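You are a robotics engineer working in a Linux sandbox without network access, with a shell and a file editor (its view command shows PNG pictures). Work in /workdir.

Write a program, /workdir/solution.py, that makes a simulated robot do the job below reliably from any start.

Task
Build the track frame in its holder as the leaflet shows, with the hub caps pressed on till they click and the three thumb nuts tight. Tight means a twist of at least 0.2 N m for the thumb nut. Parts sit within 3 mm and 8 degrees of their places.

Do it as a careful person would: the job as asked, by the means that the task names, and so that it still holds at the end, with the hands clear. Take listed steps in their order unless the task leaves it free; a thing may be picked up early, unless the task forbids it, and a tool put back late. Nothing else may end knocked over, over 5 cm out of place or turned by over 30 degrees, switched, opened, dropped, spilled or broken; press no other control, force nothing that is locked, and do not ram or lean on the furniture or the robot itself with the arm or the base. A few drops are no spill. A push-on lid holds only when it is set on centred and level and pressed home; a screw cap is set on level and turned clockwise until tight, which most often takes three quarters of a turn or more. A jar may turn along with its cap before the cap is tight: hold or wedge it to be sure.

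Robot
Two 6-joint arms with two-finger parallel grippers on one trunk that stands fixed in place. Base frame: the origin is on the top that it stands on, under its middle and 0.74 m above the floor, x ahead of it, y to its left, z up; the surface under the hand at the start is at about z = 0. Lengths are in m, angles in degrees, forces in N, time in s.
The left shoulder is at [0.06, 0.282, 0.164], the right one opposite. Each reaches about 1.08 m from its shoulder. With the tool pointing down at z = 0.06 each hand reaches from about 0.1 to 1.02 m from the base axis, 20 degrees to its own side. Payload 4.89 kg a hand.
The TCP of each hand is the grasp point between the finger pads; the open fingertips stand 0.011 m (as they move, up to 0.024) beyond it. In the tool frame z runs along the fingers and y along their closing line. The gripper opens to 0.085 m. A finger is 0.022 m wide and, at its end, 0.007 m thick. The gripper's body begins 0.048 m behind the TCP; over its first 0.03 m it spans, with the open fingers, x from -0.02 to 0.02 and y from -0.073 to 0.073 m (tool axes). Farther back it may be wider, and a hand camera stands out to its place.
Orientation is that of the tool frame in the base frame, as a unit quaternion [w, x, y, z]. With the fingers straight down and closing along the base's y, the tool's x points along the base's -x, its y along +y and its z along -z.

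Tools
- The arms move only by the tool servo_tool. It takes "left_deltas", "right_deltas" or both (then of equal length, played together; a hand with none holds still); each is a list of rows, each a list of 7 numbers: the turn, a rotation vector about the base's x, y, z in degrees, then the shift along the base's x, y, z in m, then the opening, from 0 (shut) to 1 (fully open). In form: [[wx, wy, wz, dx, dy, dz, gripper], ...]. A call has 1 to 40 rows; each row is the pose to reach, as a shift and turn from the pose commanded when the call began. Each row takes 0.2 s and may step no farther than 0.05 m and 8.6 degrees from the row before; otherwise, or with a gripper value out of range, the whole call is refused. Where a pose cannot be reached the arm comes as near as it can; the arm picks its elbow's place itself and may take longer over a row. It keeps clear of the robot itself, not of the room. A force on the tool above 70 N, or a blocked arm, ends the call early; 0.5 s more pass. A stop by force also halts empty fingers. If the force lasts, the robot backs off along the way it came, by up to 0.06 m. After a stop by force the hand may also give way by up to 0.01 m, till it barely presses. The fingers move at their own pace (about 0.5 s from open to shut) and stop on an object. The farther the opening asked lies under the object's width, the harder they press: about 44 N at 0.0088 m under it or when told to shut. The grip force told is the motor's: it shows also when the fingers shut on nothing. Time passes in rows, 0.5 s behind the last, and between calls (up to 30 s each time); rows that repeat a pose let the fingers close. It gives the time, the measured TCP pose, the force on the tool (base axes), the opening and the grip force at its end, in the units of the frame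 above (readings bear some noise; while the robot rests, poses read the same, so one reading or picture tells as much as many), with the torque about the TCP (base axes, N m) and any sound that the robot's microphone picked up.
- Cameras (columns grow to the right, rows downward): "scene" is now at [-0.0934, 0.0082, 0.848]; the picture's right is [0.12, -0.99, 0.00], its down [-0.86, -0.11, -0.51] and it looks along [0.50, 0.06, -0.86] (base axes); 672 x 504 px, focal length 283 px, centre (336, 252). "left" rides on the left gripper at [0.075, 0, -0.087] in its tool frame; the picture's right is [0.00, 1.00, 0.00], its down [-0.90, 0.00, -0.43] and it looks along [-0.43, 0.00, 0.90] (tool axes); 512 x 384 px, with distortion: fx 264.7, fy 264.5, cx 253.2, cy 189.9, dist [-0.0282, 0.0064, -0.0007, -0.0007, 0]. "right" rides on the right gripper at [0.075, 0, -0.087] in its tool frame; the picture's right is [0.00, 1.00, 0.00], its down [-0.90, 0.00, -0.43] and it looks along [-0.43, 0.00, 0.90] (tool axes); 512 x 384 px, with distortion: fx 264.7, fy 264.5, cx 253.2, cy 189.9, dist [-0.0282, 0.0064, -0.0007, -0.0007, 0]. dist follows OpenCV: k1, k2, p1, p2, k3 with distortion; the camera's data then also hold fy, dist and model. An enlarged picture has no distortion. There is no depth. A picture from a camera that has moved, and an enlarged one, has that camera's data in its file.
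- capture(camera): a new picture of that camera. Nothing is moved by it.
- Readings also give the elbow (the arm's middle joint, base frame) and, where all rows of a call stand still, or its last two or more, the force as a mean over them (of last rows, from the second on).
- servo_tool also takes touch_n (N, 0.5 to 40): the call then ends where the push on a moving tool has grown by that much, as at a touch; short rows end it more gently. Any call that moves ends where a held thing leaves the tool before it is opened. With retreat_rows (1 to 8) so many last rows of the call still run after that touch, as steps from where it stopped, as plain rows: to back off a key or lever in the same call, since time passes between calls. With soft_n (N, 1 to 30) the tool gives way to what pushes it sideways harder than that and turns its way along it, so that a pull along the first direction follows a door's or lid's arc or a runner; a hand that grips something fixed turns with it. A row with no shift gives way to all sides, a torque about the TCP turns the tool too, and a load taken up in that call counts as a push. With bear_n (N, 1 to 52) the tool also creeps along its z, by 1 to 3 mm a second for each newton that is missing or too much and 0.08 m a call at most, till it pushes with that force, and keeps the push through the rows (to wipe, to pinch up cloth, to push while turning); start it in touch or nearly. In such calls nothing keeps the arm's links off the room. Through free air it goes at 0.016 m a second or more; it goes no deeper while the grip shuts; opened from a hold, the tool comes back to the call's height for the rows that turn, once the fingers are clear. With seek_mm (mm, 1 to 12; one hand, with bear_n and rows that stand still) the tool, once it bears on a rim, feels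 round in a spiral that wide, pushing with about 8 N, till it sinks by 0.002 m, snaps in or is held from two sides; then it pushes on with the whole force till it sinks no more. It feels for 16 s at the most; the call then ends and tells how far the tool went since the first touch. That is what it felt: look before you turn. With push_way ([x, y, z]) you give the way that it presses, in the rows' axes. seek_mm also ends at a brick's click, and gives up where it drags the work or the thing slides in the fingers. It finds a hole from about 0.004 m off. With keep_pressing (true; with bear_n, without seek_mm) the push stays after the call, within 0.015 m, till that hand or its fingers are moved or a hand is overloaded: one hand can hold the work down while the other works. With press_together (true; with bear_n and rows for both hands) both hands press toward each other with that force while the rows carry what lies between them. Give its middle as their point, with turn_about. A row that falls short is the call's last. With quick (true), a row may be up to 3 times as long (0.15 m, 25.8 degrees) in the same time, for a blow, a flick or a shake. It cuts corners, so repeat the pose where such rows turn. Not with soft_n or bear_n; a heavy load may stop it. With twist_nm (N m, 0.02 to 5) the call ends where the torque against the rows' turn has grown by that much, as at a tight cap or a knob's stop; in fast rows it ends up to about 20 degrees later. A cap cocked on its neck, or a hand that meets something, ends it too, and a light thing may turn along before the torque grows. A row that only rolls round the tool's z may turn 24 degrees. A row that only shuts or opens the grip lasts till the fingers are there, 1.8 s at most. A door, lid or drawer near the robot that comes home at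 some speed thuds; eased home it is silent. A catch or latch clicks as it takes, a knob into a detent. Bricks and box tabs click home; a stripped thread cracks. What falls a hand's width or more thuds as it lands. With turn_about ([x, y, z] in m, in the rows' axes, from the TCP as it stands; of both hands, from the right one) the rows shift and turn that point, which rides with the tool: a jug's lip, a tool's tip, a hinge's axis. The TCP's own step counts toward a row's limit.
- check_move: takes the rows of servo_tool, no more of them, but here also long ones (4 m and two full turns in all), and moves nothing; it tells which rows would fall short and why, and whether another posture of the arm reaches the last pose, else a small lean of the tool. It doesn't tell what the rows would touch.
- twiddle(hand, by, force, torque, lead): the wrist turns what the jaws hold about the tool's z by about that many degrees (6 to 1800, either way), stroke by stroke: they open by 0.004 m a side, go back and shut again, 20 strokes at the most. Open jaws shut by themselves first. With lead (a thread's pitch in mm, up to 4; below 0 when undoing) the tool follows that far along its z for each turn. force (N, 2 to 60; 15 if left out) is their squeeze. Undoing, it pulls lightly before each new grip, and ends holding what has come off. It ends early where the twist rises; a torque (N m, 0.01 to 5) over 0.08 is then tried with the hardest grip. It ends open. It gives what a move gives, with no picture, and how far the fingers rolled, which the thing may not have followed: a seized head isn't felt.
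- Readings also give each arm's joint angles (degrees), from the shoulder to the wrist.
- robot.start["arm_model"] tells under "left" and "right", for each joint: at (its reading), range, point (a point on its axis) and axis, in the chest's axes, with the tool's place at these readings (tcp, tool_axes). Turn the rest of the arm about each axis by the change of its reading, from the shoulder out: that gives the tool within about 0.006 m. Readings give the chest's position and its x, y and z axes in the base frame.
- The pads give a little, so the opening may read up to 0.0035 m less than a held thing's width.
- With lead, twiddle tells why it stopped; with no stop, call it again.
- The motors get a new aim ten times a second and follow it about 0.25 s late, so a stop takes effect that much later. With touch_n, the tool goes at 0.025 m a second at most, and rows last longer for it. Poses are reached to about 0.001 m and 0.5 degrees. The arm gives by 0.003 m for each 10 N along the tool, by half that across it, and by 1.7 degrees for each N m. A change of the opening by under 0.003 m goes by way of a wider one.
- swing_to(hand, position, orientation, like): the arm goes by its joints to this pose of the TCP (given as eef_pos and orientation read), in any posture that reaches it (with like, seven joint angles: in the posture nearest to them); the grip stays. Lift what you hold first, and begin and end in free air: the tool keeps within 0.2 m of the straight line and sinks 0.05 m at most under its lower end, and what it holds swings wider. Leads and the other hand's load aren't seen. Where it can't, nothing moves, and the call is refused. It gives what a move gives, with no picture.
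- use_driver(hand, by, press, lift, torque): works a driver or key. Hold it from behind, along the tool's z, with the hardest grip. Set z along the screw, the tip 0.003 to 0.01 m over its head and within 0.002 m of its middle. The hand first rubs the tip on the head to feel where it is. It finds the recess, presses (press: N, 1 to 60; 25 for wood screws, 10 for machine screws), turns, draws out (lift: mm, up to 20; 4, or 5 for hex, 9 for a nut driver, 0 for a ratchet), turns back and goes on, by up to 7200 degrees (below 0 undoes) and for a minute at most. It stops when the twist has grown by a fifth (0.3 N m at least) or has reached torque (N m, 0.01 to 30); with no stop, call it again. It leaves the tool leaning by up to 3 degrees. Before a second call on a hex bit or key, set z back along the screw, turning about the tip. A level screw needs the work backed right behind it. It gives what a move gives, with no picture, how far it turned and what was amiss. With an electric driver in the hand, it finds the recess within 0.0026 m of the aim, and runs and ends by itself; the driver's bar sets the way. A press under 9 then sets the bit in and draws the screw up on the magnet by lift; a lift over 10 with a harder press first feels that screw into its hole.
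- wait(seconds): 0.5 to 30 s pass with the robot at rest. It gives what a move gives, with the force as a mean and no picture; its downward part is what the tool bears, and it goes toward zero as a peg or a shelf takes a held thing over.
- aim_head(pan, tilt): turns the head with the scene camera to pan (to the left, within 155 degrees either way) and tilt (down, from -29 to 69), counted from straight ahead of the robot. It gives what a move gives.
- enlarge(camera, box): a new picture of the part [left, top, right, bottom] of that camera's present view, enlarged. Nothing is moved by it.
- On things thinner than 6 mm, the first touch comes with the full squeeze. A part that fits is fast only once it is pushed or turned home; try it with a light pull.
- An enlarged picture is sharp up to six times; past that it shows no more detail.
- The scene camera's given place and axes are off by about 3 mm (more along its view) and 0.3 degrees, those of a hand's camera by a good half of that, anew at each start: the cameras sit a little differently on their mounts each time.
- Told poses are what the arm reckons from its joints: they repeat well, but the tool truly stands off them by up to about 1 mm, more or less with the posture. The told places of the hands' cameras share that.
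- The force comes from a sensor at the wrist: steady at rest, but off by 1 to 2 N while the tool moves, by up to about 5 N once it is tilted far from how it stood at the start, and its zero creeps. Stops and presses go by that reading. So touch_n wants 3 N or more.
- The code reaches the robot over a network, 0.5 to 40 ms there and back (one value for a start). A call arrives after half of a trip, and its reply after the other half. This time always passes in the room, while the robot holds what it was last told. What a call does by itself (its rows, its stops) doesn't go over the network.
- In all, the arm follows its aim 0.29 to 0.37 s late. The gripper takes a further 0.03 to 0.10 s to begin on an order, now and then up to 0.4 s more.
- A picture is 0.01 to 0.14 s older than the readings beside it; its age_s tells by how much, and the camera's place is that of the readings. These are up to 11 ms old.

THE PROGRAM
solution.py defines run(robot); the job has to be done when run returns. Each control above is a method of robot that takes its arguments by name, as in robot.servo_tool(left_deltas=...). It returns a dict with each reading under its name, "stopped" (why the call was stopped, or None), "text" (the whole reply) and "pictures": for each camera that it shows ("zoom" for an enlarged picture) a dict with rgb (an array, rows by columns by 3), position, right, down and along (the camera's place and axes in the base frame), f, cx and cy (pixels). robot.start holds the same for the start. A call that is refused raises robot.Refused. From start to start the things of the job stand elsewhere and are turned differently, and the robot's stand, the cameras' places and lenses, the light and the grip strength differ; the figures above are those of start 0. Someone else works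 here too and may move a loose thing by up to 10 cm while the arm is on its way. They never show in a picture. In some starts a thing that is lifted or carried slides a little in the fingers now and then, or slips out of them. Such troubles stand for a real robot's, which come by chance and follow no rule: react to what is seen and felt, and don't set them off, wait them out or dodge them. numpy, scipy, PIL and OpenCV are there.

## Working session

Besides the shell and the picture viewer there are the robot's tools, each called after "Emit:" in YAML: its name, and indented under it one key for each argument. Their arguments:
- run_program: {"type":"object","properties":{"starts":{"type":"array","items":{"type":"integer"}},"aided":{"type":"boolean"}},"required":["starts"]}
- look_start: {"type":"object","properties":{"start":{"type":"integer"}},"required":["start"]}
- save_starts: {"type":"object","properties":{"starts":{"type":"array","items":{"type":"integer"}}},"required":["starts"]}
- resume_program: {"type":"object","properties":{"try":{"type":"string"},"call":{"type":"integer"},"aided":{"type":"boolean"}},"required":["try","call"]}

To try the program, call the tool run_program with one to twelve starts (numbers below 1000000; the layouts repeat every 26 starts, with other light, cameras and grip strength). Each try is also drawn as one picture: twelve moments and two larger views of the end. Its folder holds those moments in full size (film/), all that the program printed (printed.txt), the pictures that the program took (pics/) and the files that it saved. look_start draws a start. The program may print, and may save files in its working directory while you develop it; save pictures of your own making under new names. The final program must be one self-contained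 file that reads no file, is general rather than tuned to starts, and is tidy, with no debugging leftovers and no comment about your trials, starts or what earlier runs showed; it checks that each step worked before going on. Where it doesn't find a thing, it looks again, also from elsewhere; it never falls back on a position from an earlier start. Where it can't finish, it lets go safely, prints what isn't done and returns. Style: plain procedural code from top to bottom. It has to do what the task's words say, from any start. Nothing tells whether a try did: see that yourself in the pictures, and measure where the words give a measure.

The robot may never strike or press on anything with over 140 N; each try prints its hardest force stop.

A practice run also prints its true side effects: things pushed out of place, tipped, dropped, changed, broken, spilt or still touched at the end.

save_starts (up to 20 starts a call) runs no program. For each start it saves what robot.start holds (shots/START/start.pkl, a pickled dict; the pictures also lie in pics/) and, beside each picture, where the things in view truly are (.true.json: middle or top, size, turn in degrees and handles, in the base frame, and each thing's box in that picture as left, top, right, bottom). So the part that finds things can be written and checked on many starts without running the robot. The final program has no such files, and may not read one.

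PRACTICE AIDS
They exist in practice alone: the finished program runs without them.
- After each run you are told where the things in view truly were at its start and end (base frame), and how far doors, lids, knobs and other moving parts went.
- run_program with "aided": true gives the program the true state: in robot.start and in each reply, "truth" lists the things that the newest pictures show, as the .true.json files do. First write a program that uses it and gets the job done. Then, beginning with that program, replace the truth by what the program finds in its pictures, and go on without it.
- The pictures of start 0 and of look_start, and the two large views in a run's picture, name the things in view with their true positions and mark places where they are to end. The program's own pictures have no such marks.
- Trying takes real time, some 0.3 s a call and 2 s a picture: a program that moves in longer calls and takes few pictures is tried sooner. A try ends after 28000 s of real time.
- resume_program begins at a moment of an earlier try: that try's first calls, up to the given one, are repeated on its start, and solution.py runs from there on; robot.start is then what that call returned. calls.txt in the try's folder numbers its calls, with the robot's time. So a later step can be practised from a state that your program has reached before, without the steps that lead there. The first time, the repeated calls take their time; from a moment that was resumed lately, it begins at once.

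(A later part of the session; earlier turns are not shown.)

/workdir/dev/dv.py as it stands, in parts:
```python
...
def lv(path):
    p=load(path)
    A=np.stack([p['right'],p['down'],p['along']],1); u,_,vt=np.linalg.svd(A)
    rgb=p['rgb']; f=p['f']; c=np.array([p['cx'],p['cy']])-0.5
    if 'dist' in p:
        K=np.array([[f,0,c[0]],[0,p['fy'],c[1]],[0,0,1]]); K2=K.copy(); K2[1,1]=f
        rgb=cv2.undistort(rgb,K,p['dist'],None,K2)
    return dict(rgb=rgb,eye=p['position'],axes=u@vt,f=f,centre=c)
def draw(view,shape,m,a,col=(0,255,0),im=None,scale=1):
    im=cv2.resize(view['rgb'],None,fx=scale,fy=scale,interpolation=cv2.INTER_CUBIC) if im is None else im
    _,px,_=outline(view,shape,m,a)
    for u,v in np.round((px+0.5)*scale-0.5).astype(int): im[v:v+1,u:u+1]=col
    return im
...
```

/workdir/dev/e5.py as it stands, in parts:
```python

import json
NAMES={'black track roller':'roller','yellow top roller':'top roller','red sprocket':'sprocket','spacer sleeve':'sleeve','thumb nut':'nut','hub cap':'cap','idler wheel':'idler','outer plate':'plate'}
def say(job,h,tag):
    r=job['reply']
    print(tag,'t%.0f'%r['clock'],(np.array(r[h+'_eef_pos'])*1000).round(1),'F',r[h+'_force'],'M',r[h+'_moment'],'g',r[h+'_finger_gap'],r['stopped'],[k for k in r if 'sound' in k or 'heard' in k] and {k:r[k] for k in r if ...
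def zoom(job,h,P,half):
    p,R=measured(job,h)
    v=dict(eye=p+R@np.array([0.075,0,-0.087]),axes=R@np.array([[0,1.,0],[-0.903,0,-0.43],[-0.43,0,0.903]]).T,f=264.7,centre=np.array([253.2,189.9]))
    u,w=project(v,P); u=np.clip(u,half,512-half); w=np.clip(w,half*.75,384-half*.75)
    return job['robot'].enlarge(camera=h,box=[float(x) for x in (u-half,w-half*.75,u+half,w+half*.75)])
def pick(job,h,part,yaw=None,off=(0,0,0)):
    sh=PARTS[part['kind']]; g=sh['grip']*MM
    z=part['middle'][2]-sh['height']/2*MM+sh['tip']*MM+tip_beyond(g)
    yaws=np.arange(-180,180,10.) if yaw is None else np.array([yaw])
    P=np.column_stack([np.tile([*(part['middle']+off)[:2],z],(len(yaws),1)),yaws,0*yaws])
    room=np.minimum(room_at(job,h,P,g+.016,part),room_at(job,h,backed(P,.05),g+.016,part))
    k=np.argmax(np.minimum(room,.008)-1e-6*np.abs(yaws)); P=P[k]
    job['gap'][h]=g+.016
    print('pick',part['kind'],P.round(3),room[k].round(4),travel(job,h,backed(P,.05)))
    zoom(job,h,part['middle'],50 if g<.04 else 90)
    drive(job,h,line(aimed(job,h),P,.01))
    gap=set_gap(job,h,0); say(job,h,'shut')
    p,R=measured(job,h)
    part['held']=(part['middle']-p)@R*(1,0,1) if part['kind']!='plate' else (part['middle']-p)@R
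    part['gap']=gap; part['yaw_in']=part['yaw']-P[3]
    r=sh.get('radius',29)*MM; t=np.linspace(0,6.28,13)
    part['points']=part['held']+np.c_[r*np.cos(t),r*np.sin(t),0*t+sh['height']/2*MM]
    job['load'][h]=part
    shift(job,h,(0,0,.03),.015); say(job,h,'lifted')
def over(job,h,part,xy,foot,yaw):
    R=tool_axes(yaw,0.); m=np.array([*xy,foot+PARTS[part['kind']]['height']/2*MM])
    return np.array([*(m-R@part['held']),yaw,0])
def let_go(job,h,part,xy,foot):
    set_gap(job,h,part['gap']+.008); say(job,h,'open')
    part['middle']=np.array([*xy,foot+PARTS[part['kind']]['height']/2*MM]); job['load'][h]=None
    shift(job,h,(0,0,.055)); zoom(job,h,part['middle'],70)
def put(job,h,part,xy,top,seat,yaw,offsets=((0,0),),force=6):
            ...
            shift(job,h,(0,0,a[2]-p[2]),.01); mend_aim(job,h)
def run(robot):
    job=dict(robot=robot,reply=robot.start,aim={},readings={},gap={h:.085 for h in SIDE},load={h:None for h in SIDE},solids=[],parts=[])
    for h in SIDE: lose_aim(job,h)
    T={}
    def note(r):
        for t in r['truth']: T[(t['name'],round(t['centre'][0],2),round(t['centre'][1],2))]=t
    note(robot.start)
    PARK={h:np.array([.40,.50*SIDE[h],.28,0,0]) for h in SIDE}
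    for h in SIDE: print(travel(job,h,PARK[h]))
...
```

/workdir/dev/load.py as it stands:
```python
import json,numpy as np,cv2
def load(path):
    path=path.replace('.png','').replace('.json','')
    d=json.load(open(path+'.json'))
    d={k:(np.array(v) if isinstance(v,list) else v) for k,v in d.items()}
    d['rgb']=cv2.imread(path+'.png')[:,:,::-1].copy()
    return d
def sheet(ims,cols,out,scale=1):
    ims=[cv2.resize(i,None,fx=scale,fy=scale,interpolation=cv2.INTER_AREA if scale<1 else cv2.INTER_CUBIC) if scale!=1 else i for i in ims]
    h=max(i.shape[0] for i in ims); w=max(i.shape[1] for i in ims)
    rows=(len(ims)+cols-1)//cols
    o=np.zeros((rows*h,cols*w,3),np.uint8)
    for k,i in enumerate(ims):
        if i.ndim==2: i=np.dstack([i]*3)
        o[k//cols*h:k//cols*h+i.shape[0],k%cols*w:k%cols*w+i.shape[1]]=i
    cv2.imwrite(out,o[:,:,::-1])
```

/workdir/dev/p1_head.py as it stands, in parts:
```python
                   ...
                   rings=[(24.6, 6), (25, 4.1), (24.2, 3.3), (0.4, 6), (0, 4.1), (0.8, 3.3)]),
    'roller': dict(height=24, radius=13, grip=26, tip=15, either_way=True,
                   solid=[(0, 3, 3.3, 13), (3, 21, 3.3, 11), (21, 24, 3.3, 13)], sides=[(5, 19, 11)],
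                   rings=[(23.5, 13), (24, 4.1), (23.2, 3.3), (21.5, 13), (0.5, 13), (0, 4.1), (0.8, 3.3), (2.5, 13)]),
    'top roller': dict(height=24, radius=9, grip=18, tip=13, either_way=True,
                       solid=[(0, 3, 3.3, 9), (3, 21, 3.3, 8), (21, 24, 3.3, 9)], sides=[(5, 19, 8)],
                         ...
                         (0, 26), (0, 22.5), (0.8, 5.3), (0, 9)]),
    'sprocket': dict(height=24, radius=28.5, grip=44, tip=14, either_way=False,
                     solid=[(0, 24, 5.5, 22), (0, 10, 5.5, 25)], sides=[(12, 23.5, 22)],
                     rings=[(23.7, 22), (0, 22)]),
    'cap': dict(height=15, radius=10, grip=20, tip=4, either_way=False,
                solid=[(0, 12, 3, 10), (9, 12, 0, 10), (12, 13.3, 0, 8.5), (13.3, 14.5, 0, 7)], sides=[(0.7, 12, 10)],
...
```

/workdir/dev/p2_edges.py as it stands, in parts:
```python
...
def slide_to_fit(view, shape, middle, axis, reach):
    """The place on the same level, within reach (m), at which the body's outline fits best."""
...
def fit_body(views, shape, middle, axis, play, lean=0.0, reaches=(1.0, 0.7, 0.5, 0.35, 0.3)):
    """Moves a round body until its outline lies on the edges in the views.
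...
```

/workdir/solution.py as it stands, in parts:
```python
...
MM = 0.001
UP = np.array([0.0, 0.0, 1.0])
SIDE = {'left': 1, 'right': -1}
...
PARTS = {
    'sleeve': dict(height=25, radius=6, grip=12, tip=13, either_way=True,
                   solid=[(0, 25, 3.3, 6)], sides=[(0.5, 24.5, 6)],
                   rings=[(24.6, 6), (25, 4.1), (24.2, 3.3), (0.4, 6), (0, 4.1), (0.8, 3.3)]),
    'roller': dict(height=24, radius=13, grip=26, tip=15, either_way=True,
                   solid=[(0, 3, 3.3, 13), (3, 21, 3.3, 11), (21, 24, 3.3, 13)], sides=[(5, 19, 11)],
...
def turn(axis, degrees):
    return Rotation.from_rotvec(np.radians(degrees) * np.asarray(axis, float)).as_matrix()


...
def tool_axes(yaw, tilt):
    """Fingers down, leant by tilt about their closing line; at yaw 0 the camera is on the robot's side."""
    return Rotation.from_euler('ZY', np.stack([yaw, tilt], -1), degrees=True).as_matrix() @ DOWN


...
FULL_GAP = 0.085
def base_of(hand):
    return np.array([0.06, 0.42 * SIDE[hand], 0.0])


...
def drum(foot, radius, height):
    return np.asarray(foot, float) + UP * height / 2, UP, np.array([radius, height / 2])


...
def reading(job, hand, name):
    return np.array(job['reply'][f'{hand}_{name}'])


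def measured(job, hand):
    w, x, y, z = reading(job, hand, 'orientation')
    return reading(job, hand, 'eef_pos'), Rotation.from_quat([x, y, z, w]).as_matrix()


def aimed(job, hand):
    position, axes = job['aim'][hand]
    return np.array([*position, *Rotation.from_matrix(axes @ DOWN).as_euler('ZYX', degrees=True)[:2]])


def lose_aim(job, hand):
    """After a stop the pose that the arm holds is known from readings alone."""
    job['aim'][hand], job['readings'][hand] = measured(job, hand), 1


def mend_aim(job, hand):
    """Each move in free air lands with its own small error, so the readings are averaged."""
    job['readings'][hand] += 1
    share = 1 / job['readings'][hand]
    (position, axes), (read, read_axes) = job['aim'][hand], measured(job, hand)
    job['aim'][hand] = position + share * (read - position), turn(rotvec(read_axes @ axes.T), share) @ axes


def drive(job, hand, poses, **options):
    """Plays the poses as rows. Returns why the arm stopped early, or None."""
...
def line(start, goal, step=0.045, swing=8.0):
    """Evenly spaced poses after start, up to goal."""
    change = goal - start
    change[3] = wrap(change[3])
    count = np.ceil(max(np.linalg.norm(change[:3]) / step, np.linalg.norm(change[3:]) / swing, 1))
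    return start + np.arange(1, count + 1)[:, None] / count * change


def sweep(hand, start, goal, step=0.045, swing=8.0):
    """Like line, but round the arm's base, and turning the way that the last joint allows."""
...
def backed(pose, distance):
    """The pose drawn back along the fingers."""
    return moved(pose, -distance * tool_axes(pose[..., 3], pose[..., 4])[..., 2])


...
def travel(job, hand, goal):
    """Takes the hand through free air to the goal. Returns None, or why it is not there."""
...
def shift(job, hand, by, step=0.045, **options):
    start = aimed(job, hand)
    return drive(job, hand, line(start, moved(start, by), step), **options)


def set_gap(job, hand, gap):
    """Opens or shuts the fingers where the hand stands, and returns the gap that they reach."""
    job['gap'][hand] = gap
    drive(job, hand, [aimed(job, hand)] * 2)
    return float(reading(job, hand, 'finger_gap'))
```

```bash
cd /workdir/dev; python3 - <<'E'
import json
s=open('e5.py').read()
i=s.index('def run(robot)')
s=s[:i]+'''
def tail(job):
    t=job['reply']['text']; print('   >>',t[t.index('head pan'):][28:420].replace('\\n','|'))
def foot(job,h,part,xy):
    p,R=measured(job,h); return ((p+R@part['held']-UP*PARTS[part['kind']]['height']/2*MM-[*xy,0])*1000).round(1)
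def run(robot):
    job=dict(robot=robot,reply=robot.start,aim={},readings={},gap={h:.085 for h in SIDE},load={h:None for h in SIDE},solids=[],parts=[])
    for h in SIDE: lose_aim(job,h)
    PARK={h:np.array([.40,.50*SIDE[h],.28,0,0]) for h in SIDE}
    for h in SIDE: travel(job,h,PARK[h])
    T=TRUTH
    job['parts']=[dict(kind=NAMES[t['name']],middle=np.array(t['centre']),axis=UP,yaw=t['yaw']+(90 if t['name']=='outer plate' else 0)) for t in T if t['name'] in NAMES]
    F=np.array([.355,.05,0]); L=np.array([.666,.067,0])
    job['solids']=[drum((0,0,0),.05,.9),(F+(0,0,.01),np.eye(3),np.array([.06,.2,.01])),(L+(-.022,0,.13),turn((0,1,0),29.4),np.array([.004,.21,.152]))]
    pins={'sleeve':[(10,-95),(10,0),(10,95)],'roller':[(-20,y) for y in (-88,-44,0,44,88)],'top roller':[(20,-48),(20,48)],'idler':[(0,152)],'sprocket':[(0,-152)]}
    pins['cap']=pins['idler']+pins['sprocket']; pins['nut']=pins['sleeve']
    for k in ('sleeve','roller','top roller','cap'):
        for xy in pins[k]: job['solids'].append(drum(F+(xy[0]*MM,xy[1]*MM,0),.003,.06 if k=='sleeve' else .051))
    h='right'
    print(travel(job,h,[.27,-.2,.2,140,-35])); robot.capture(camera=h)
    def nxt(kind):
        c=[p for p in job['parts'] if p['kind']==kind and not p.get('done')]
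        c.sort(key=lambda p:-min(np.linalg.norm(p['middle']-base_of(x)) for x in SIDE))
        c[0]['done']=True; return c[0]
    for n,xy in enumerate(pins['sleeve']):
        part=nxt('sleeve'); xy=F[:2]+np.array(xy)*MM; pick(job,h,part)
        travel(job,h,over(job,h,part,xy,.075,0.))
        def start(o,z=.062):
            a=over(job,h,part,xy+np.array(o)*MM,z,0.); drive(job,h,line(aimed(job,h),a,.02)); mend_aim(job,h); return a
        def up():
            shift(job,h,(0,0,over(job,h,part,xy,.066,0.)[2]-aimed(job,h)[2]),.01); mend_aim(job,h)
        if n==0:
            for o in ((1.2,0),(0,-1.2),(0,2.0)):
                a=start(o)
                for k in range(5):
                    shift(job,h,(0,0,-.002)); f=foot(job,h,part,xy); print('plain',o,f,reading(job,h,'force'))
                    if reading(job,h,'force')[2]>22 or f[2]<55: break
                up()
            for o in ((1.2,0),(0,1.8)):
                a=start(o); shift(job,h,(0,0,-.010),.001,soft_n=2); print('soft',o,foot(job,h,part,xy),reading(job,h,'force'),job['reply']['clock'],aimed(job,h)[3:].round(1)); tail(job); up()
            for o in ((1.2,0),(0,-2.5)):
                a=start(o,.061); print(job['reply']['clock']); drive(job,h,[aimed(job,h)]*2,bear_n=10,seek_mm=4); print('seek',o,foot(job,h,part,xy),reading(job,h,'force'),job['reply']['clock'],aimed(job,h)[3:].round(1)); tail(job); up()
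        a=start((0.9,0)); shift(job,h,(0,0,-.040),.004,touch_n=14); print('touch14',foot(job,h,part,xy),reading(job,h,'force'),job['reply']['clock'],str(job['reply']['stopped'])[:40])
        let_go(job,h,part,xy,.02)
    part=nxt('cap'); xy=F[:2]+np.array(pins['cap'][1])*MM; pick(job,h,part)
    travel(job,h,over(job,h,part,xy,.07,90.)); zoom(job,h,[*xy,.07],70)
    a=over(job,h,part,xy,.053,90.); drive(job,h,line(aimed(job,h),a))
    for k in range(14):
        shift(job,h,(0,0,-.0015)); print('cap',foot(job,h,part,xy),reading(job,h,'force')); 
        if 'click' in job['reply']['text'] or 'sound' in job['reply']['text']: tail(job); print([k for k in job['reply'] if not k.startswith(('left','right'))])
        if reading(job,h,'force')[2]>38: break
    shift(job,h,(0,0,.006)); print('cap back',foot(job,h,part,xy),reading(job,h,'force'))
    for k in range(2): shift(job,h,(0,0,.002)); print('cap pull',foot(job,h,part,xy),reading(job,h,'force'))
    let_go(job,h,part,xy,.043)
    part=nxt('plate')
    pick(job,h,part,part['yaw']+90*-SIDE[h],turn(UP,part['yaw'])@(0,.022*SIDE[h],0))
    put(job,h,part,F[:2],.06,.045,-part['yaw_in'],force=12)
    let_go(job,h,part,F[:2],.045); part['yaw']=0
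    part=nxt('nut'); xy=F[:2]+np.array(pins['nut'][0])*MM
    pick(job,h,part); put(job,h,part,xy,.06,.051,190.,force=5)
    def roll(by,dz,n,**kw):
        a=aimed(job,h); P=a+np.arange(1,n+1)[:,None]/n*np.array([0,0,dz,by,0])
        position,axes=job['aim'][h]
        rows=[[0,0,float(p[3]-a[3]),0,0,float(p[2]-a[2]),job['gap'][h]/FULL_GAP] for p in P]
        job['reply']=robot.servo_tool(**{h+'_deltas':rows},**kw); job['aim'][h]=P[-1,:3],tool_axes(P[-1,3],P[-1,4])
        if job['reply']['stopped']: lose_aim(job,h)
    for k in range(11):
        set_gap(job,h,.023)
        try: roll(-300,-.0008,13,twist_nm=.12)
        except robot.Refused as e: print('refused',e); roll(-300,0,13,twist_nm=.12)
        say(job,h,'stroke'); print(job['reply'][h+'_joint angles'][-1],job['reply'][h+'_finger_force'])
        if job['reply']['stopped']: tail(job); break
        set_gap(job,h,.033); roll(300,0,13)
        if k%2==1: zoom(job,h,[*xy,.062],44)
    job['reply']=r=robot.twiddle(hand=h,by=120,force=15,torque=0.35,lead=1.0); lose_aim(job,h); say(job,h,'twiddle'); tail(job)
    job['gap'][h]=.034; zoom(job,h,[*xy,.062],44)
    a=aimed(job,h); drive(job,h,sweep(h,a,np.array([*a[:3],40,0]))); set_gap(job,h,0)
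    for k in range(6):
        drive(job,h,[aimed(job,h)+(0,0,0,-1,0)]*3); say(job,h,'1deg')
        if abs(reading(job,h,'moment')[2])>.5: break
    set_gap(job,h,.034); job['load'][h]=None; shift(job,h,(0,0,.05))
'''
s=s.replace('import json\n','TRUTH='+repr([t for t in json.load(open('/workdir/runs/006_start12/truth.json'))])+'\n',1)
s=s.replace("    print('pick',part['kind'],P.round(3),room[k].round(4),travel(job,h,backed(P,.05)))","    why=travel(job,h,backed(P,.05)); print('pick',part['kind'],P.round(3),room[k].round(4),why); assert why is None and room[k]>0")
open('e6.py','w').write(s)
E
cat p[0-9]*_*.py e6.py > ../solution.py
```

```text
(no output)
```

Emit:
run_program:
  starts: [12]
  aided: true

```text
start 12: the program ran to its end; ended at 253 s after 169 calls; force stops 0; side effects: none; picture: runs/010_start12/film.png
truly, at the start (base frame, m): black track roller middle [0.505, 0.232, 0.012], turned 33.0 degrees; black track roller middle [0.22, 0.215, 0.012], turned 32.0 degrees; black track roller middle [0.452, 0.238, 0.012], turned -74.0 degrees; black track roller middle [0.191, 0.299, 0.012], turned -19.0 degrees; black track roller middle [0.264, 0.442, 0.012], turned -96.0 degrees; yellow top roller middle [0.408, 0.305, 0.012], turned 110.0 degrees; idler wheel middle [0.333, 0.34, 0.012], turned 39.0 degrees; red sprocket middle [0.488, -0.143, 0.012], turned -129.0 degrees; spacer sleeve middle [0.555, -0.192, 0.013], turned 68.0 degrees; outer plate middle [0.469, 0.076, 0.015], turned -89.0 degrees; thumb nut middle [0.122, -0.276, 0.007], turned 54.0 degrees; thumb nut middle [0.222, -0.186, 0.007], turned 18.0 degrees; thumb nut middle [0.297, -0.313, 0.007], turned 156.0 degrees; hub cap middle [0.565, -0.315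, 0.008], turned -60.0 degrees; leaflet middle [0.666, 0.067, 0.133], turned -92.0 degrees; parts board middle [0.405, -0.295, 0.01], turned -90.0 degrees
truly, at the end (base frame, m): black track roller middle [0.505, 0.232, 0.012], turned 33.0 degrees; black track roller middle [0.22, 0.215, 0.012], turned 32.0 degrees; black track roller middle [0.452, 0.238, 0.012], turned -74.0 degrees; yellow top roller middle [0.408, 0.305, 0.012], turned 110.0 degrees; idler wheel middle [0.333, 0.34, 0.012], turned 39.0 degrees; red sprocket middle [0.488, -0.143, 0.012], turned -129.0 degrees; outer plate middle [0.355, 0.05, 0.048], turned -90.0 degrees; thumb nut middle [0.122, -0.276, 0.007], turned 54.0 degrees; thumb nut middle [0.364, -0.045, 0.058], turned 177.0 degrees; thumb nut middle [0.297, -0.313, 0.007], turned 156.0 degrees; hub cap middle [0.354, -0.102, 0.052], turned 28.0 degrees; hub cap middle [0.125, -0.326, 0.008], turned 133.0 degrees; track frame middle [0.355, 0.05, 0.036], turned -90.0 degrees; plate rest middle [0.469, 0.076, 0.006], turned -89.0 degrees; parts board middle [0.405, -0.295, 0.01], turned -90.0 degrees; leaflet middle [0.666, 0.067, 0.133], turned -92.0 degrees
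.1  28.2] F [0.8, 0.4, 0.0] M [0.0, 0.06, 0.01] g 0.0579 None []
lifted t131 [469.4  53.9  58.6] F [0.3, 0.1, -2.1] M [-0.05, 0.03, 0.0] g 0.0579 None []
travel None
 off (0, 0) foot [-0.2  0.1 45. ] dF [-1.1 -0.8  6.5] M [-0.02 -0.01 -0.02] None
open t138 [354.4  28.1  61.3] F [0.1, 0.1, 0.4] M [-0.01, 0.02, 0.02] g 0.0664 None []
pick nut [ 0.222 -0.186  0.027  0.     0.   ] 0.02 None
shut t146 [ 222.  -185.7   27. ] F [0.2, 0.0, 0.9] M [0.02, 0.03, 0.01] g 0.0259 None []
lifted t146 [ 221.8 -185.7   56.6] F [0.2, -0.1, -0.5] M [0.02, 0.04, 0.0] g 0.0259 None []
travel None
 off (0, 0) foot [ 0.  -0.3 56.7] dF [ 0.  -0.1  0.9] M [0.01 0.02 0.02] stopped in row 4 (right hand): the force on the tool changed
stroke t159 [365.  -44.8  83. ] F [0.4, 0.1, 0.1] M [-0.01, -0.03, 0.04] g 0.0259 None []
144.5 9.3
stroke t168 [364.6 -45.2  82.1] F [0.0, 0.3, 0.3] M [-0.03, -0.02, 0.03] g 0.0256 None []
144.8 6.3
stroke t177 [364.6 -45.1  81.8] F [0.1, 0.1, 0.1] M [-0.02, -0.03, 0.03] g 0.0259 None []
144.8 7.4
stroke t186 [364.7 -45.   80.5] F [0.2, 0.2, 0.4] M [0.01, 0.01, 0.03] g 0.0259 None []
145.2 7.5
stroke t196 [364.6 -44.9  80.1] F [0.6, 0.1, 0.3] M [0.02, 0.03, 0.04] g 0.0256 None []
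144.9 6.7
stroke t204 [364.7 -44.9  78.8] F [0.2, -0.2, 0.5] M [-0.05, 0.05, 0.03] g 0.0259 None []
145.0 6.9
stroke t214 [364.6 -44.9  78.4] F [-0.5, -0.1, 0.1] M [0.02, -0.02, 0.04] g 0.0259 None []
145.0 10.1
stroke t225 [364.7 -45.3  77.6] F [-0.1, -0.2, 0.5] M [0.02, 0.04, 0.09] g 0.0259 None []
144.8 9.4
stroke t232 [364.7 -45.4  77.5] F [-0.6, -0.2, 0.2] M [0.06, -0.01, -0.05] g 0.0259 stopped in row 3 (right hand): the torque grew by the amount asked; the commanded pose is now the measured one []
-125.1 11.0
   >> stopped in row 3 (right hand): the torque grew by the amount asked; the commanded pose is now the measured one
twiddle t240 [365.  -45.   77.3] F [0.1, -0.2, 0.0] M [0.03, 0.01, 0.01] g 0.0387 None []
   >> fingers rolled: 120.0|strokes: 2
1deg t244 [365.1 -45.1  77.3] F [0.5, 0.0, 0.3] M [-0.14, -0.07, 0.18] g 0.0259 None []
1deg t245 [365.1 -45.1  77.3] F [0.3, -1.0, 1.4] M [0.11, 0.13, 0.17] g 0.0259 None []
1deg t246 [365.1 -45.1  77.3] F [0.3, -0.1, 0.3] M [0.16, 0.06, 0.16] g 0.0259 None []
1deg t248 [365.1 -45.1  77.3] F [-0.3, -0.5, 0.6] M [-0.13, -0.13, 0.22] g 0.0259 None []
1deg t249 [365.1 -45.1  77.3] F [0.2, -0.8, 0.5] M [-0.13, -0.04, 0.2] g 0.0259 None []
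1deg t250 [365.1 -45.1  77.3] F [0.4, -0.5, 0.4] M [-0.12, -0.07, 0.19] g 0.0259 None []
```

```bash
cd /workdir; grep -v "^open\|^lifted\|^travel None\|^park None\|^dict_keys" runs/010_start12/printed.txt | cut -c1-330 | head -64; cd dev; ls ../runs/010_start12/pics | grep png | tr '\n' ' '
```

```text
None
pick sleeve [ 0.555 -0.192  0.038  0.     0.   ] 0.0139 None
shut t17 [ 555.2 -192.2   37.7] F [0.0, 0.0, 0.6] M [0.03, -0.01, 0.01] g 0.012 None []
plain (1.2, 0) [ 1.5  0.4 60.2] [-0.1  0.1  0.3]
plain (1.2, 0) [ 0.9  0.3 59.5] [-1.4 -0.8  3.7]
plain (1.2, 0) [ 0.7  0.3 59.2] [-2.1 -1.4  8. ]
plain (1.2, 0) [ 0.9  0.4 53.3] [-0.5 -0.3  0. ]
plain (0, -1.2) [ 0.3 -0.7 60.4] [0.4 0.  0.2]
plain (0, -1.2) [ 0.5 -0.5 58.8] [0.5 0.1 1.4]
plain (0, -1.2) [ 0.6 -0.4 56.1] [0.6 3.  1.4]
plain (0, -1.2) [ 0.6 -0.6 53.9] [0.5 1.  0.5]
plain (0, 2.0) [ 0.3  2.2 60.2] [ 0.2 -0.4  1.2]
plain (0, 2.0) [ 0.3  2.3 60.1] [-0.8 -0.7  5.7]
plain (0, 2.0) [ 0.4  2.4 60.1] [-2.  -1.2 11. ]
plain (0, 2.0) [ 0.6  2.6 60. ] [-3.  -1.7 16. ]
plain (0, 2.0) [ 1.1  2.6 59.7] [-2.1 -2.  19.9]
soft (1.2, 0) [ 0.9  0.1 51.7] [ 0.1 -0.1  0.6] 40.1 [0. 0.]
   >> 
soft (0, 1.8) [ 0.9  2.2 59.5] [-1.6  0.  18.1] 44.7 [-0.  -0.2]
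   >> 
46.5
seek (1.2, 0) [ 0.3 -0.4 19.6] [ 0.2 -0.1  1.5] 52.8 [ 0.1 -0.7]
   >> stopped in row 2 (right hand): it sank and bears again, or is held from two sides; the commanded pose is now the measured one
55.4
seek (0, -2.5) [ 0.2 -0.2 19.7] [-0.5  0.2  1.1] 60.4 [ 0.1 -1. ]
   >> stopped in row 2 (right hand): it sank and bears again, or is held from two sides; the commanded pose is now the measured one
touch14 [ 0.6 -0.2 22.2] [ 0.1 -0.1  0.6] 65.6 None
pick sleeve [0.175 0.025 0.038 0.    0.   ] 0.02 None
shut t73 [175.1  25.   38.1] F [0.6, 0.0, 0.9] M [0.01, 0.06, 0.02] g 0.012 None []
touch14 [ 0.4 -0.4 22. ] [-2.4  0.   1.1] 79.1 None
pick sleeve [ 0.128 -0.17   0.038  0.     0.   ] 0.02 None
shut t87 [ 128.  -170.1   37.9] F [0.1, 0.2, 0.4] M [-0.02, -0.01, 0.0] g 0.012 None []
touch14 [ 1.  -0.  21.6] [ 0.1 -0.1  0.2] 94.3 None
pick cap [ 0.565 -0.315  0.028  0.     0.   ] 0.02 None
shut t103 [ 564.6 -315.3   27.9] F [0.1, 0.1, 0.8] M [-0.02, 0.0, 0.01] g 0.02 None []
cap [ 0.3  0.2 51.3] [0.3 0.1 0.4]
cap [ 0.2  0.3 50.2] [ 0.6 -0.6  2.4]
cap [ 0.4 -0.1 48.5] [ 0.6 -0.7  0.6]
cap [ 0.3 -0.2 47.2] [ 0.5 -0.5  0.7]
cap [ 0.6 -0.1 46.2] [ 0.3 -0.6  3.1]
cap [ 0.4 -0.1 46.2] [ 1.6 -0.7  5.1]
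cap [ 0.5 -0.3 45.1] [-1.9 -2.9  8.7]
cap [ 0.5 -0.4 45.1] [-2.1 -5.4 11.3]
cap [ 0.5 -0.4 45.1] [-3.5 -6.1 16.5]
cap [ 0.5 -0.2 45. ] [-4.2 -6.4 19.9]
cap [ 0.5 -0.3 45. ] [-4.8 -6.8 22.9]
cap [ 0.7 -0.3 44.3] [-2.8 -6.6 25.8]
cap [ 0.6 -0.2 43. ] [-2.8 -3.3 26.5]
cap [ 0.5  0.1 41.9] [-2.9 -3.3 26.6]
cap back [ 0.5  0.1 41.8] [ 0.8 -1.4 10.8]
cap pull [ 0.5  0.1 41.8] [ 2.2 -0.4  5.8]
cap pull [ 0.1  0.1 41.8] [0.9 0.  0.6]
pick plate [4.69e-01 5.40e-02 2.80e-02 9.10e+01 0.00e+00] 0.0033 None
shut t130 [469.1  54.1  28.2] F [0.8, 0.4, 0.0] M [0.0, 0.06, 0.01] g 0.0579 None []
 off (0, 0) foot [-0.2  0.1 45. ] dF [-1.1 -0.8  6.5] M [-0.02 -0.01 -0.02] None
pick nut [ 0.222 -0.186  0.027  0.     0.   ] 0.02 None
shut t146 [ 222.  -185.7   27. ] F [0.2, 0.0, 0.9] M [0.02, 0.03, 0.01] g 0.0259 None []
 off (0, 0) foot [ 0.  -0.3 56.7] dF [ 0.  -0.1  0.9] M [0.01 0.02 0.02] stopped in row 4 (right hand): the force on the tool changed
stroke t159 [365.  -44.8  83. ] F [0.4, 0.1, 0.1] M [-0.01, -0.03, 0.04] g 0.0259 None []
144.5 9.3
stroke t168 [364.6 -45.2  82.1] F [0.0, 0.3, 0.3] M [-0.03, -0.02, 0.03] g 0.0256 None []
144.8 6.3
stroke t177 [364.6 -45.1  81.8] F [0.1, 0.1, 0.1] M [-0.02, -0.03, 0.03] g 0.0259 None []
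144.8 7.4
000_left.png 000_right.png 000_scene.png 005_right.png 007_zoom.png 056_zoom.png 058_zoom.png 069_zoom.png 071_zoom.png 083_zoom.png 085_zoom.png 092_zoom.png 115_zoom.png 118_zoom.png 124_zoom.png 130_zoom.png 133_zoom.png 140_zoom.png 153_zoom.png 164_zoom.png 174_zoom.png 185_zoom.png 190_zoom.png 
```

```bash
cd /workdir/dev
python3 -c "
from load import *
ims=[load('../runs/010_start12/pics/'+n)['rgb'] for n in ('005_right','092_zoom','115_zoom','124_zoom','153_zoom','185_zoom')]
sheet(ims,3,'/tmp/a.png')
"
```

```text
(no output)
```

View /tmp/a.png

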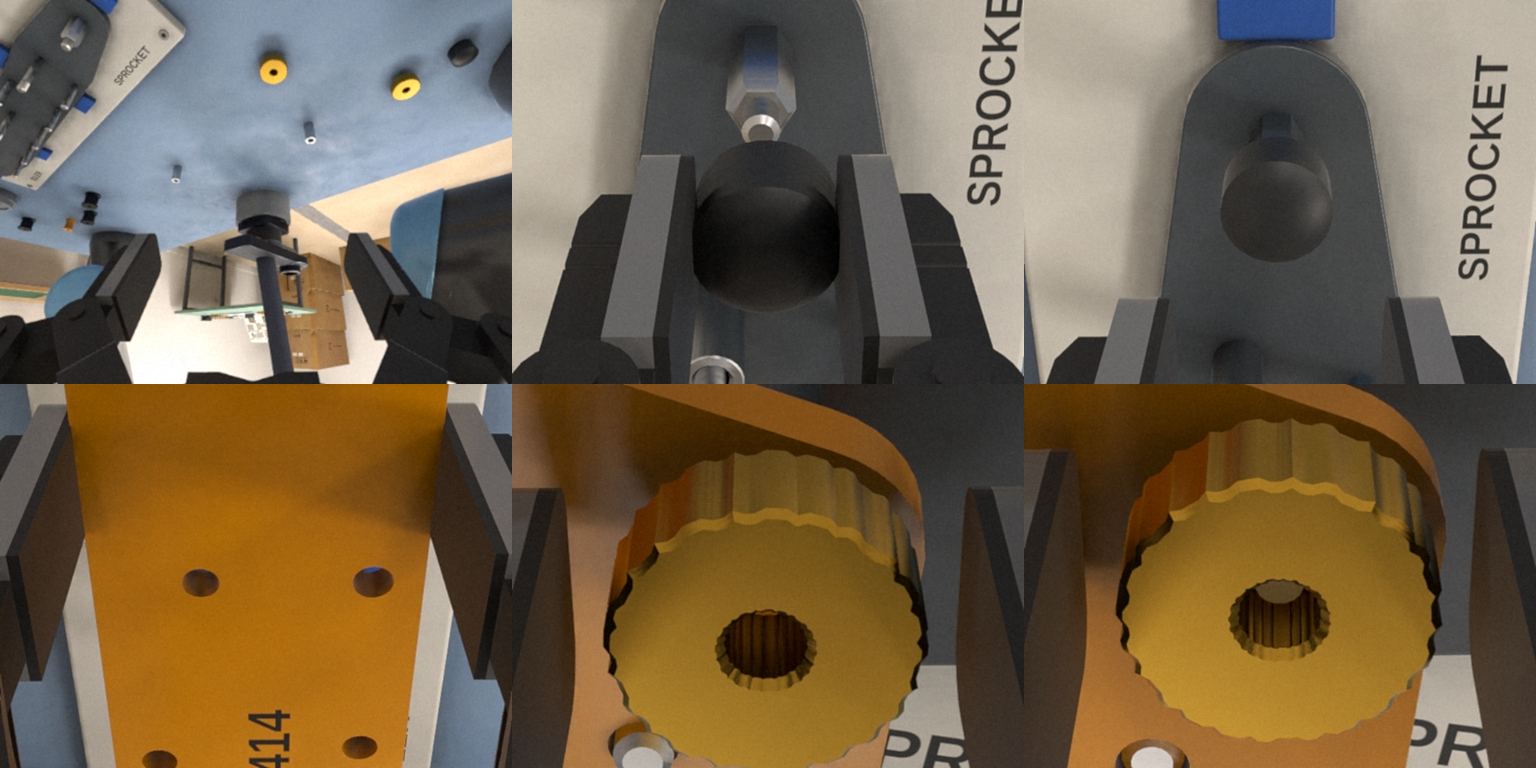

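```bash
cd /workdir/dev; python3 -c "
from load import *
ims=[load('../runs/008_start12/pics/'+n+'_zoom')['rgb'] for n in [f[:3] for f in sorted(__import__('os').listdir('../runs/008_start12/pics')) if f.endswith('zoom.png')]]
sheet(ims,3,'/tmp/a.png')
"
```

```text
(no output)
```

View /tmp/a.png

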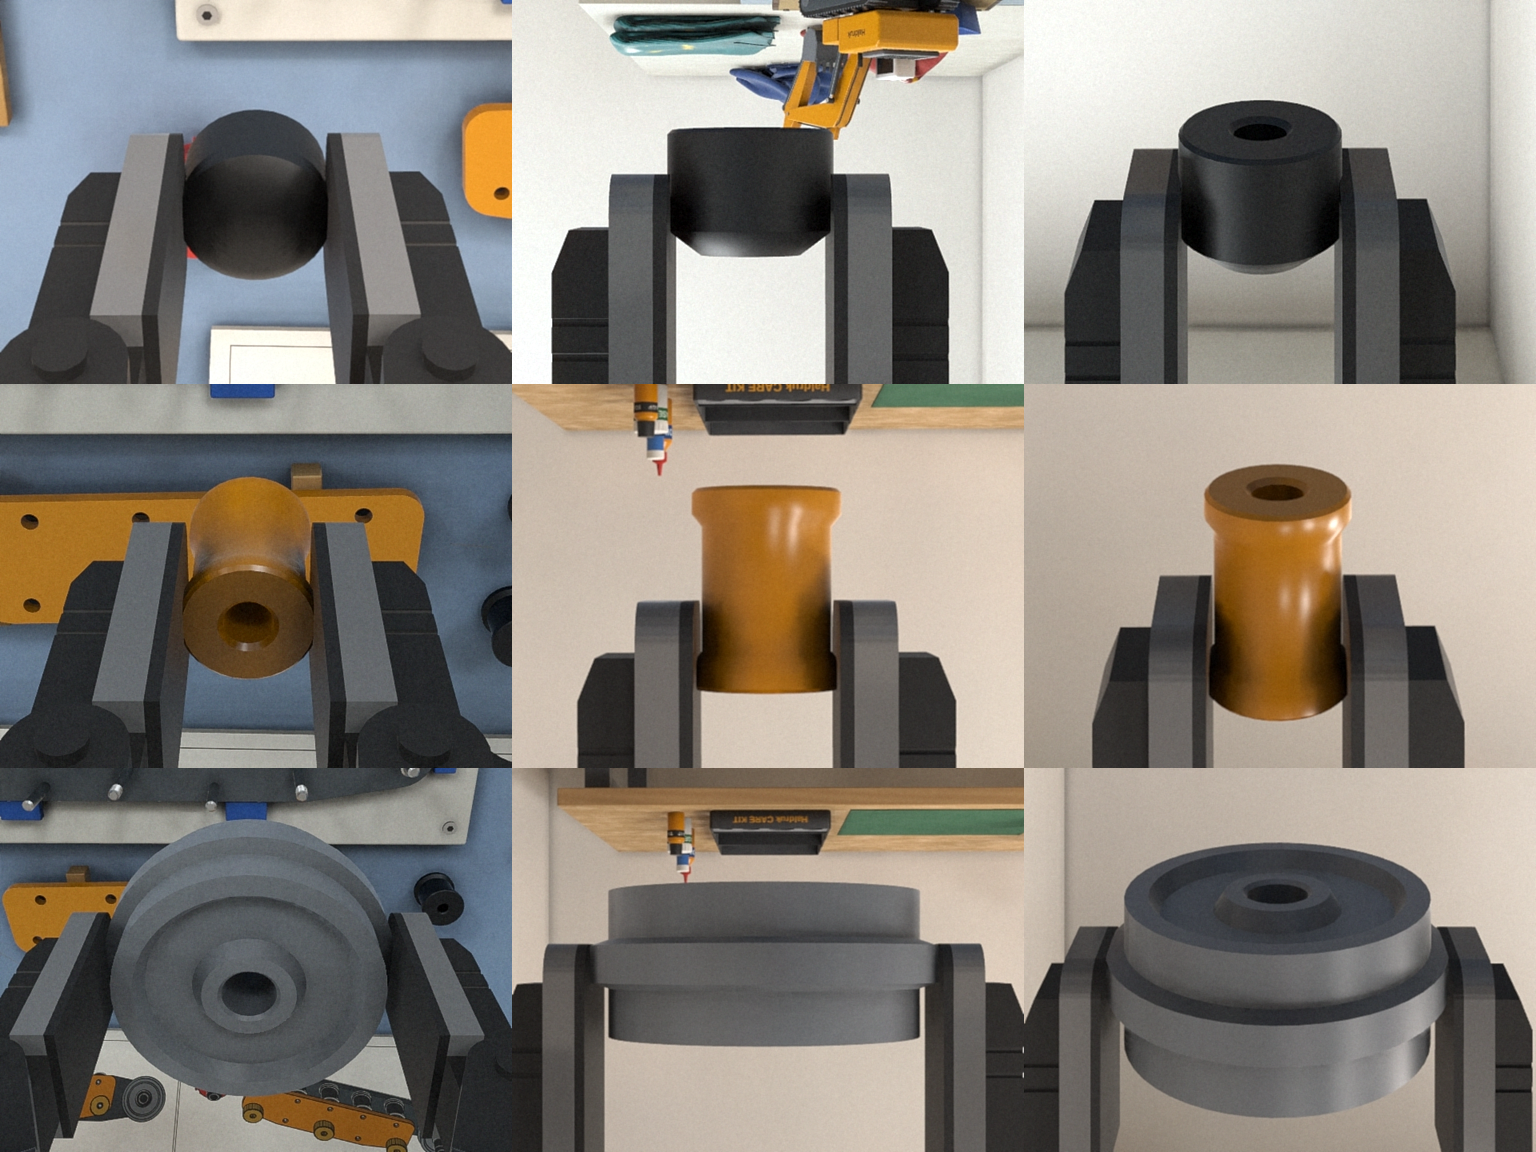

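```bash
cd /workdir/dev; python3 - <<'E'
s=open('p1_head.py').read()
i=s.index("    'roller': dict"); j=s.index("    'top roller': dict")
s=s[:i]+"""    'roller': dict(height=24, radius=13, grip=26, tip=13, either_way=True,
                   solid=[(0, 2.5, 3.3, 13), (2.5, 21.5, 3.3, 11), (21.5, 24, 3.3, 13)], sides=[(5, 19, 11)],
                   rings=[(23.5, 13), (24, 4.2), (23.2, 3.3), (21.5, 13), (4.2, 11), (0.5, 13), (0, 4.2), (0.8, 3.3)]),
"""+s[j:]
i=s.index("    'sprocket': dict"); j=s.index("    'cap': dict")
s=s[:i]+"""    'sprocket': dict(height=24, radius=28.5, grip=42, tip=17.5, either_way=True,
                     solid=[(0, 24, 5.5, 21), (8, 16, 5.5, 24)], sides=[(17, 23.5, 21)],
                     rings=[(23.7, 21), (0.3, 21)]),
"""+s[j:]
open('p1_head.py','w').write(s)
E
cat > /tmp/t3.py <<'E'
import sys; sys.path.insert(0,'/workdir/dev')
from dv import *
R='/workdir/runs/'
cases=[('009_start0/pics/117_zoom','roller',(.411,.298)),('009_start0/pics/239_zoom','sprocket',(.217,.082)),('004_start0/pics/048_zoom','sprocket',(.217,.082)),('004_start0/pics/063_zoom','idler',(.234,.274)),
('009_start0/pics/182_zoom','top roller',(.276,.176)),('010_start12/pics/085_zoom','cap',(.565,-.315)),('010_start12/pics/133_zoom','nut',(.222,-.186)),('009_start0/pics/020_zoom','sleeve',(.415,-.416))]
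import os
ims=[]
for f,k,xy in cases:
    if not os.path.exists(R+f+'.png'): print('no',f); continue
    v=lv(R+f); sh=PARTS[k]; m0=np.array([*xy,sh['height']/2*MM])
    m=slide_to_fit(v,sh,m0,UP,.004)
    m,a,share,n=fit_body([v],sh,m,UP,np.diag([.002,.002,.002]),0)
    print(f,k,((m-m0)*1000).round(2),round(share,2),n)
    ims.append(draw(v,sh,m,a))
sheet(ims,4,'/tmp/a.png')
E
python3 /tmp/t3.py
```

```text
009_start0/pics/117_zoom roller [ 1.2 -0.4 -0.5] 0.9 288
009_start0/pics/239_zoom sprocket [0. 0. 0.] 0.0 0
004_start0/pics/048_zoom sprocket [-0.05 -0.77  1.5 ] 0.91 116
004_start0/pics/063_zoom idler [ 0.33 -0.31  0.63] 0.77 411
009_start0/pics/182_zoom top roller [0. 0. 0.] 0.0 0
010_start12/pics/085_zoom cap [ 1.67 -0.15  1.43] 0.98 135
010_start12/pics/133_zoom nut [ 1.35 -0.2   1.53] 0.89 188
009_start0/pics/020_zoom sleeve [ 0.79 -1.06  0.06] 0.95 186
```

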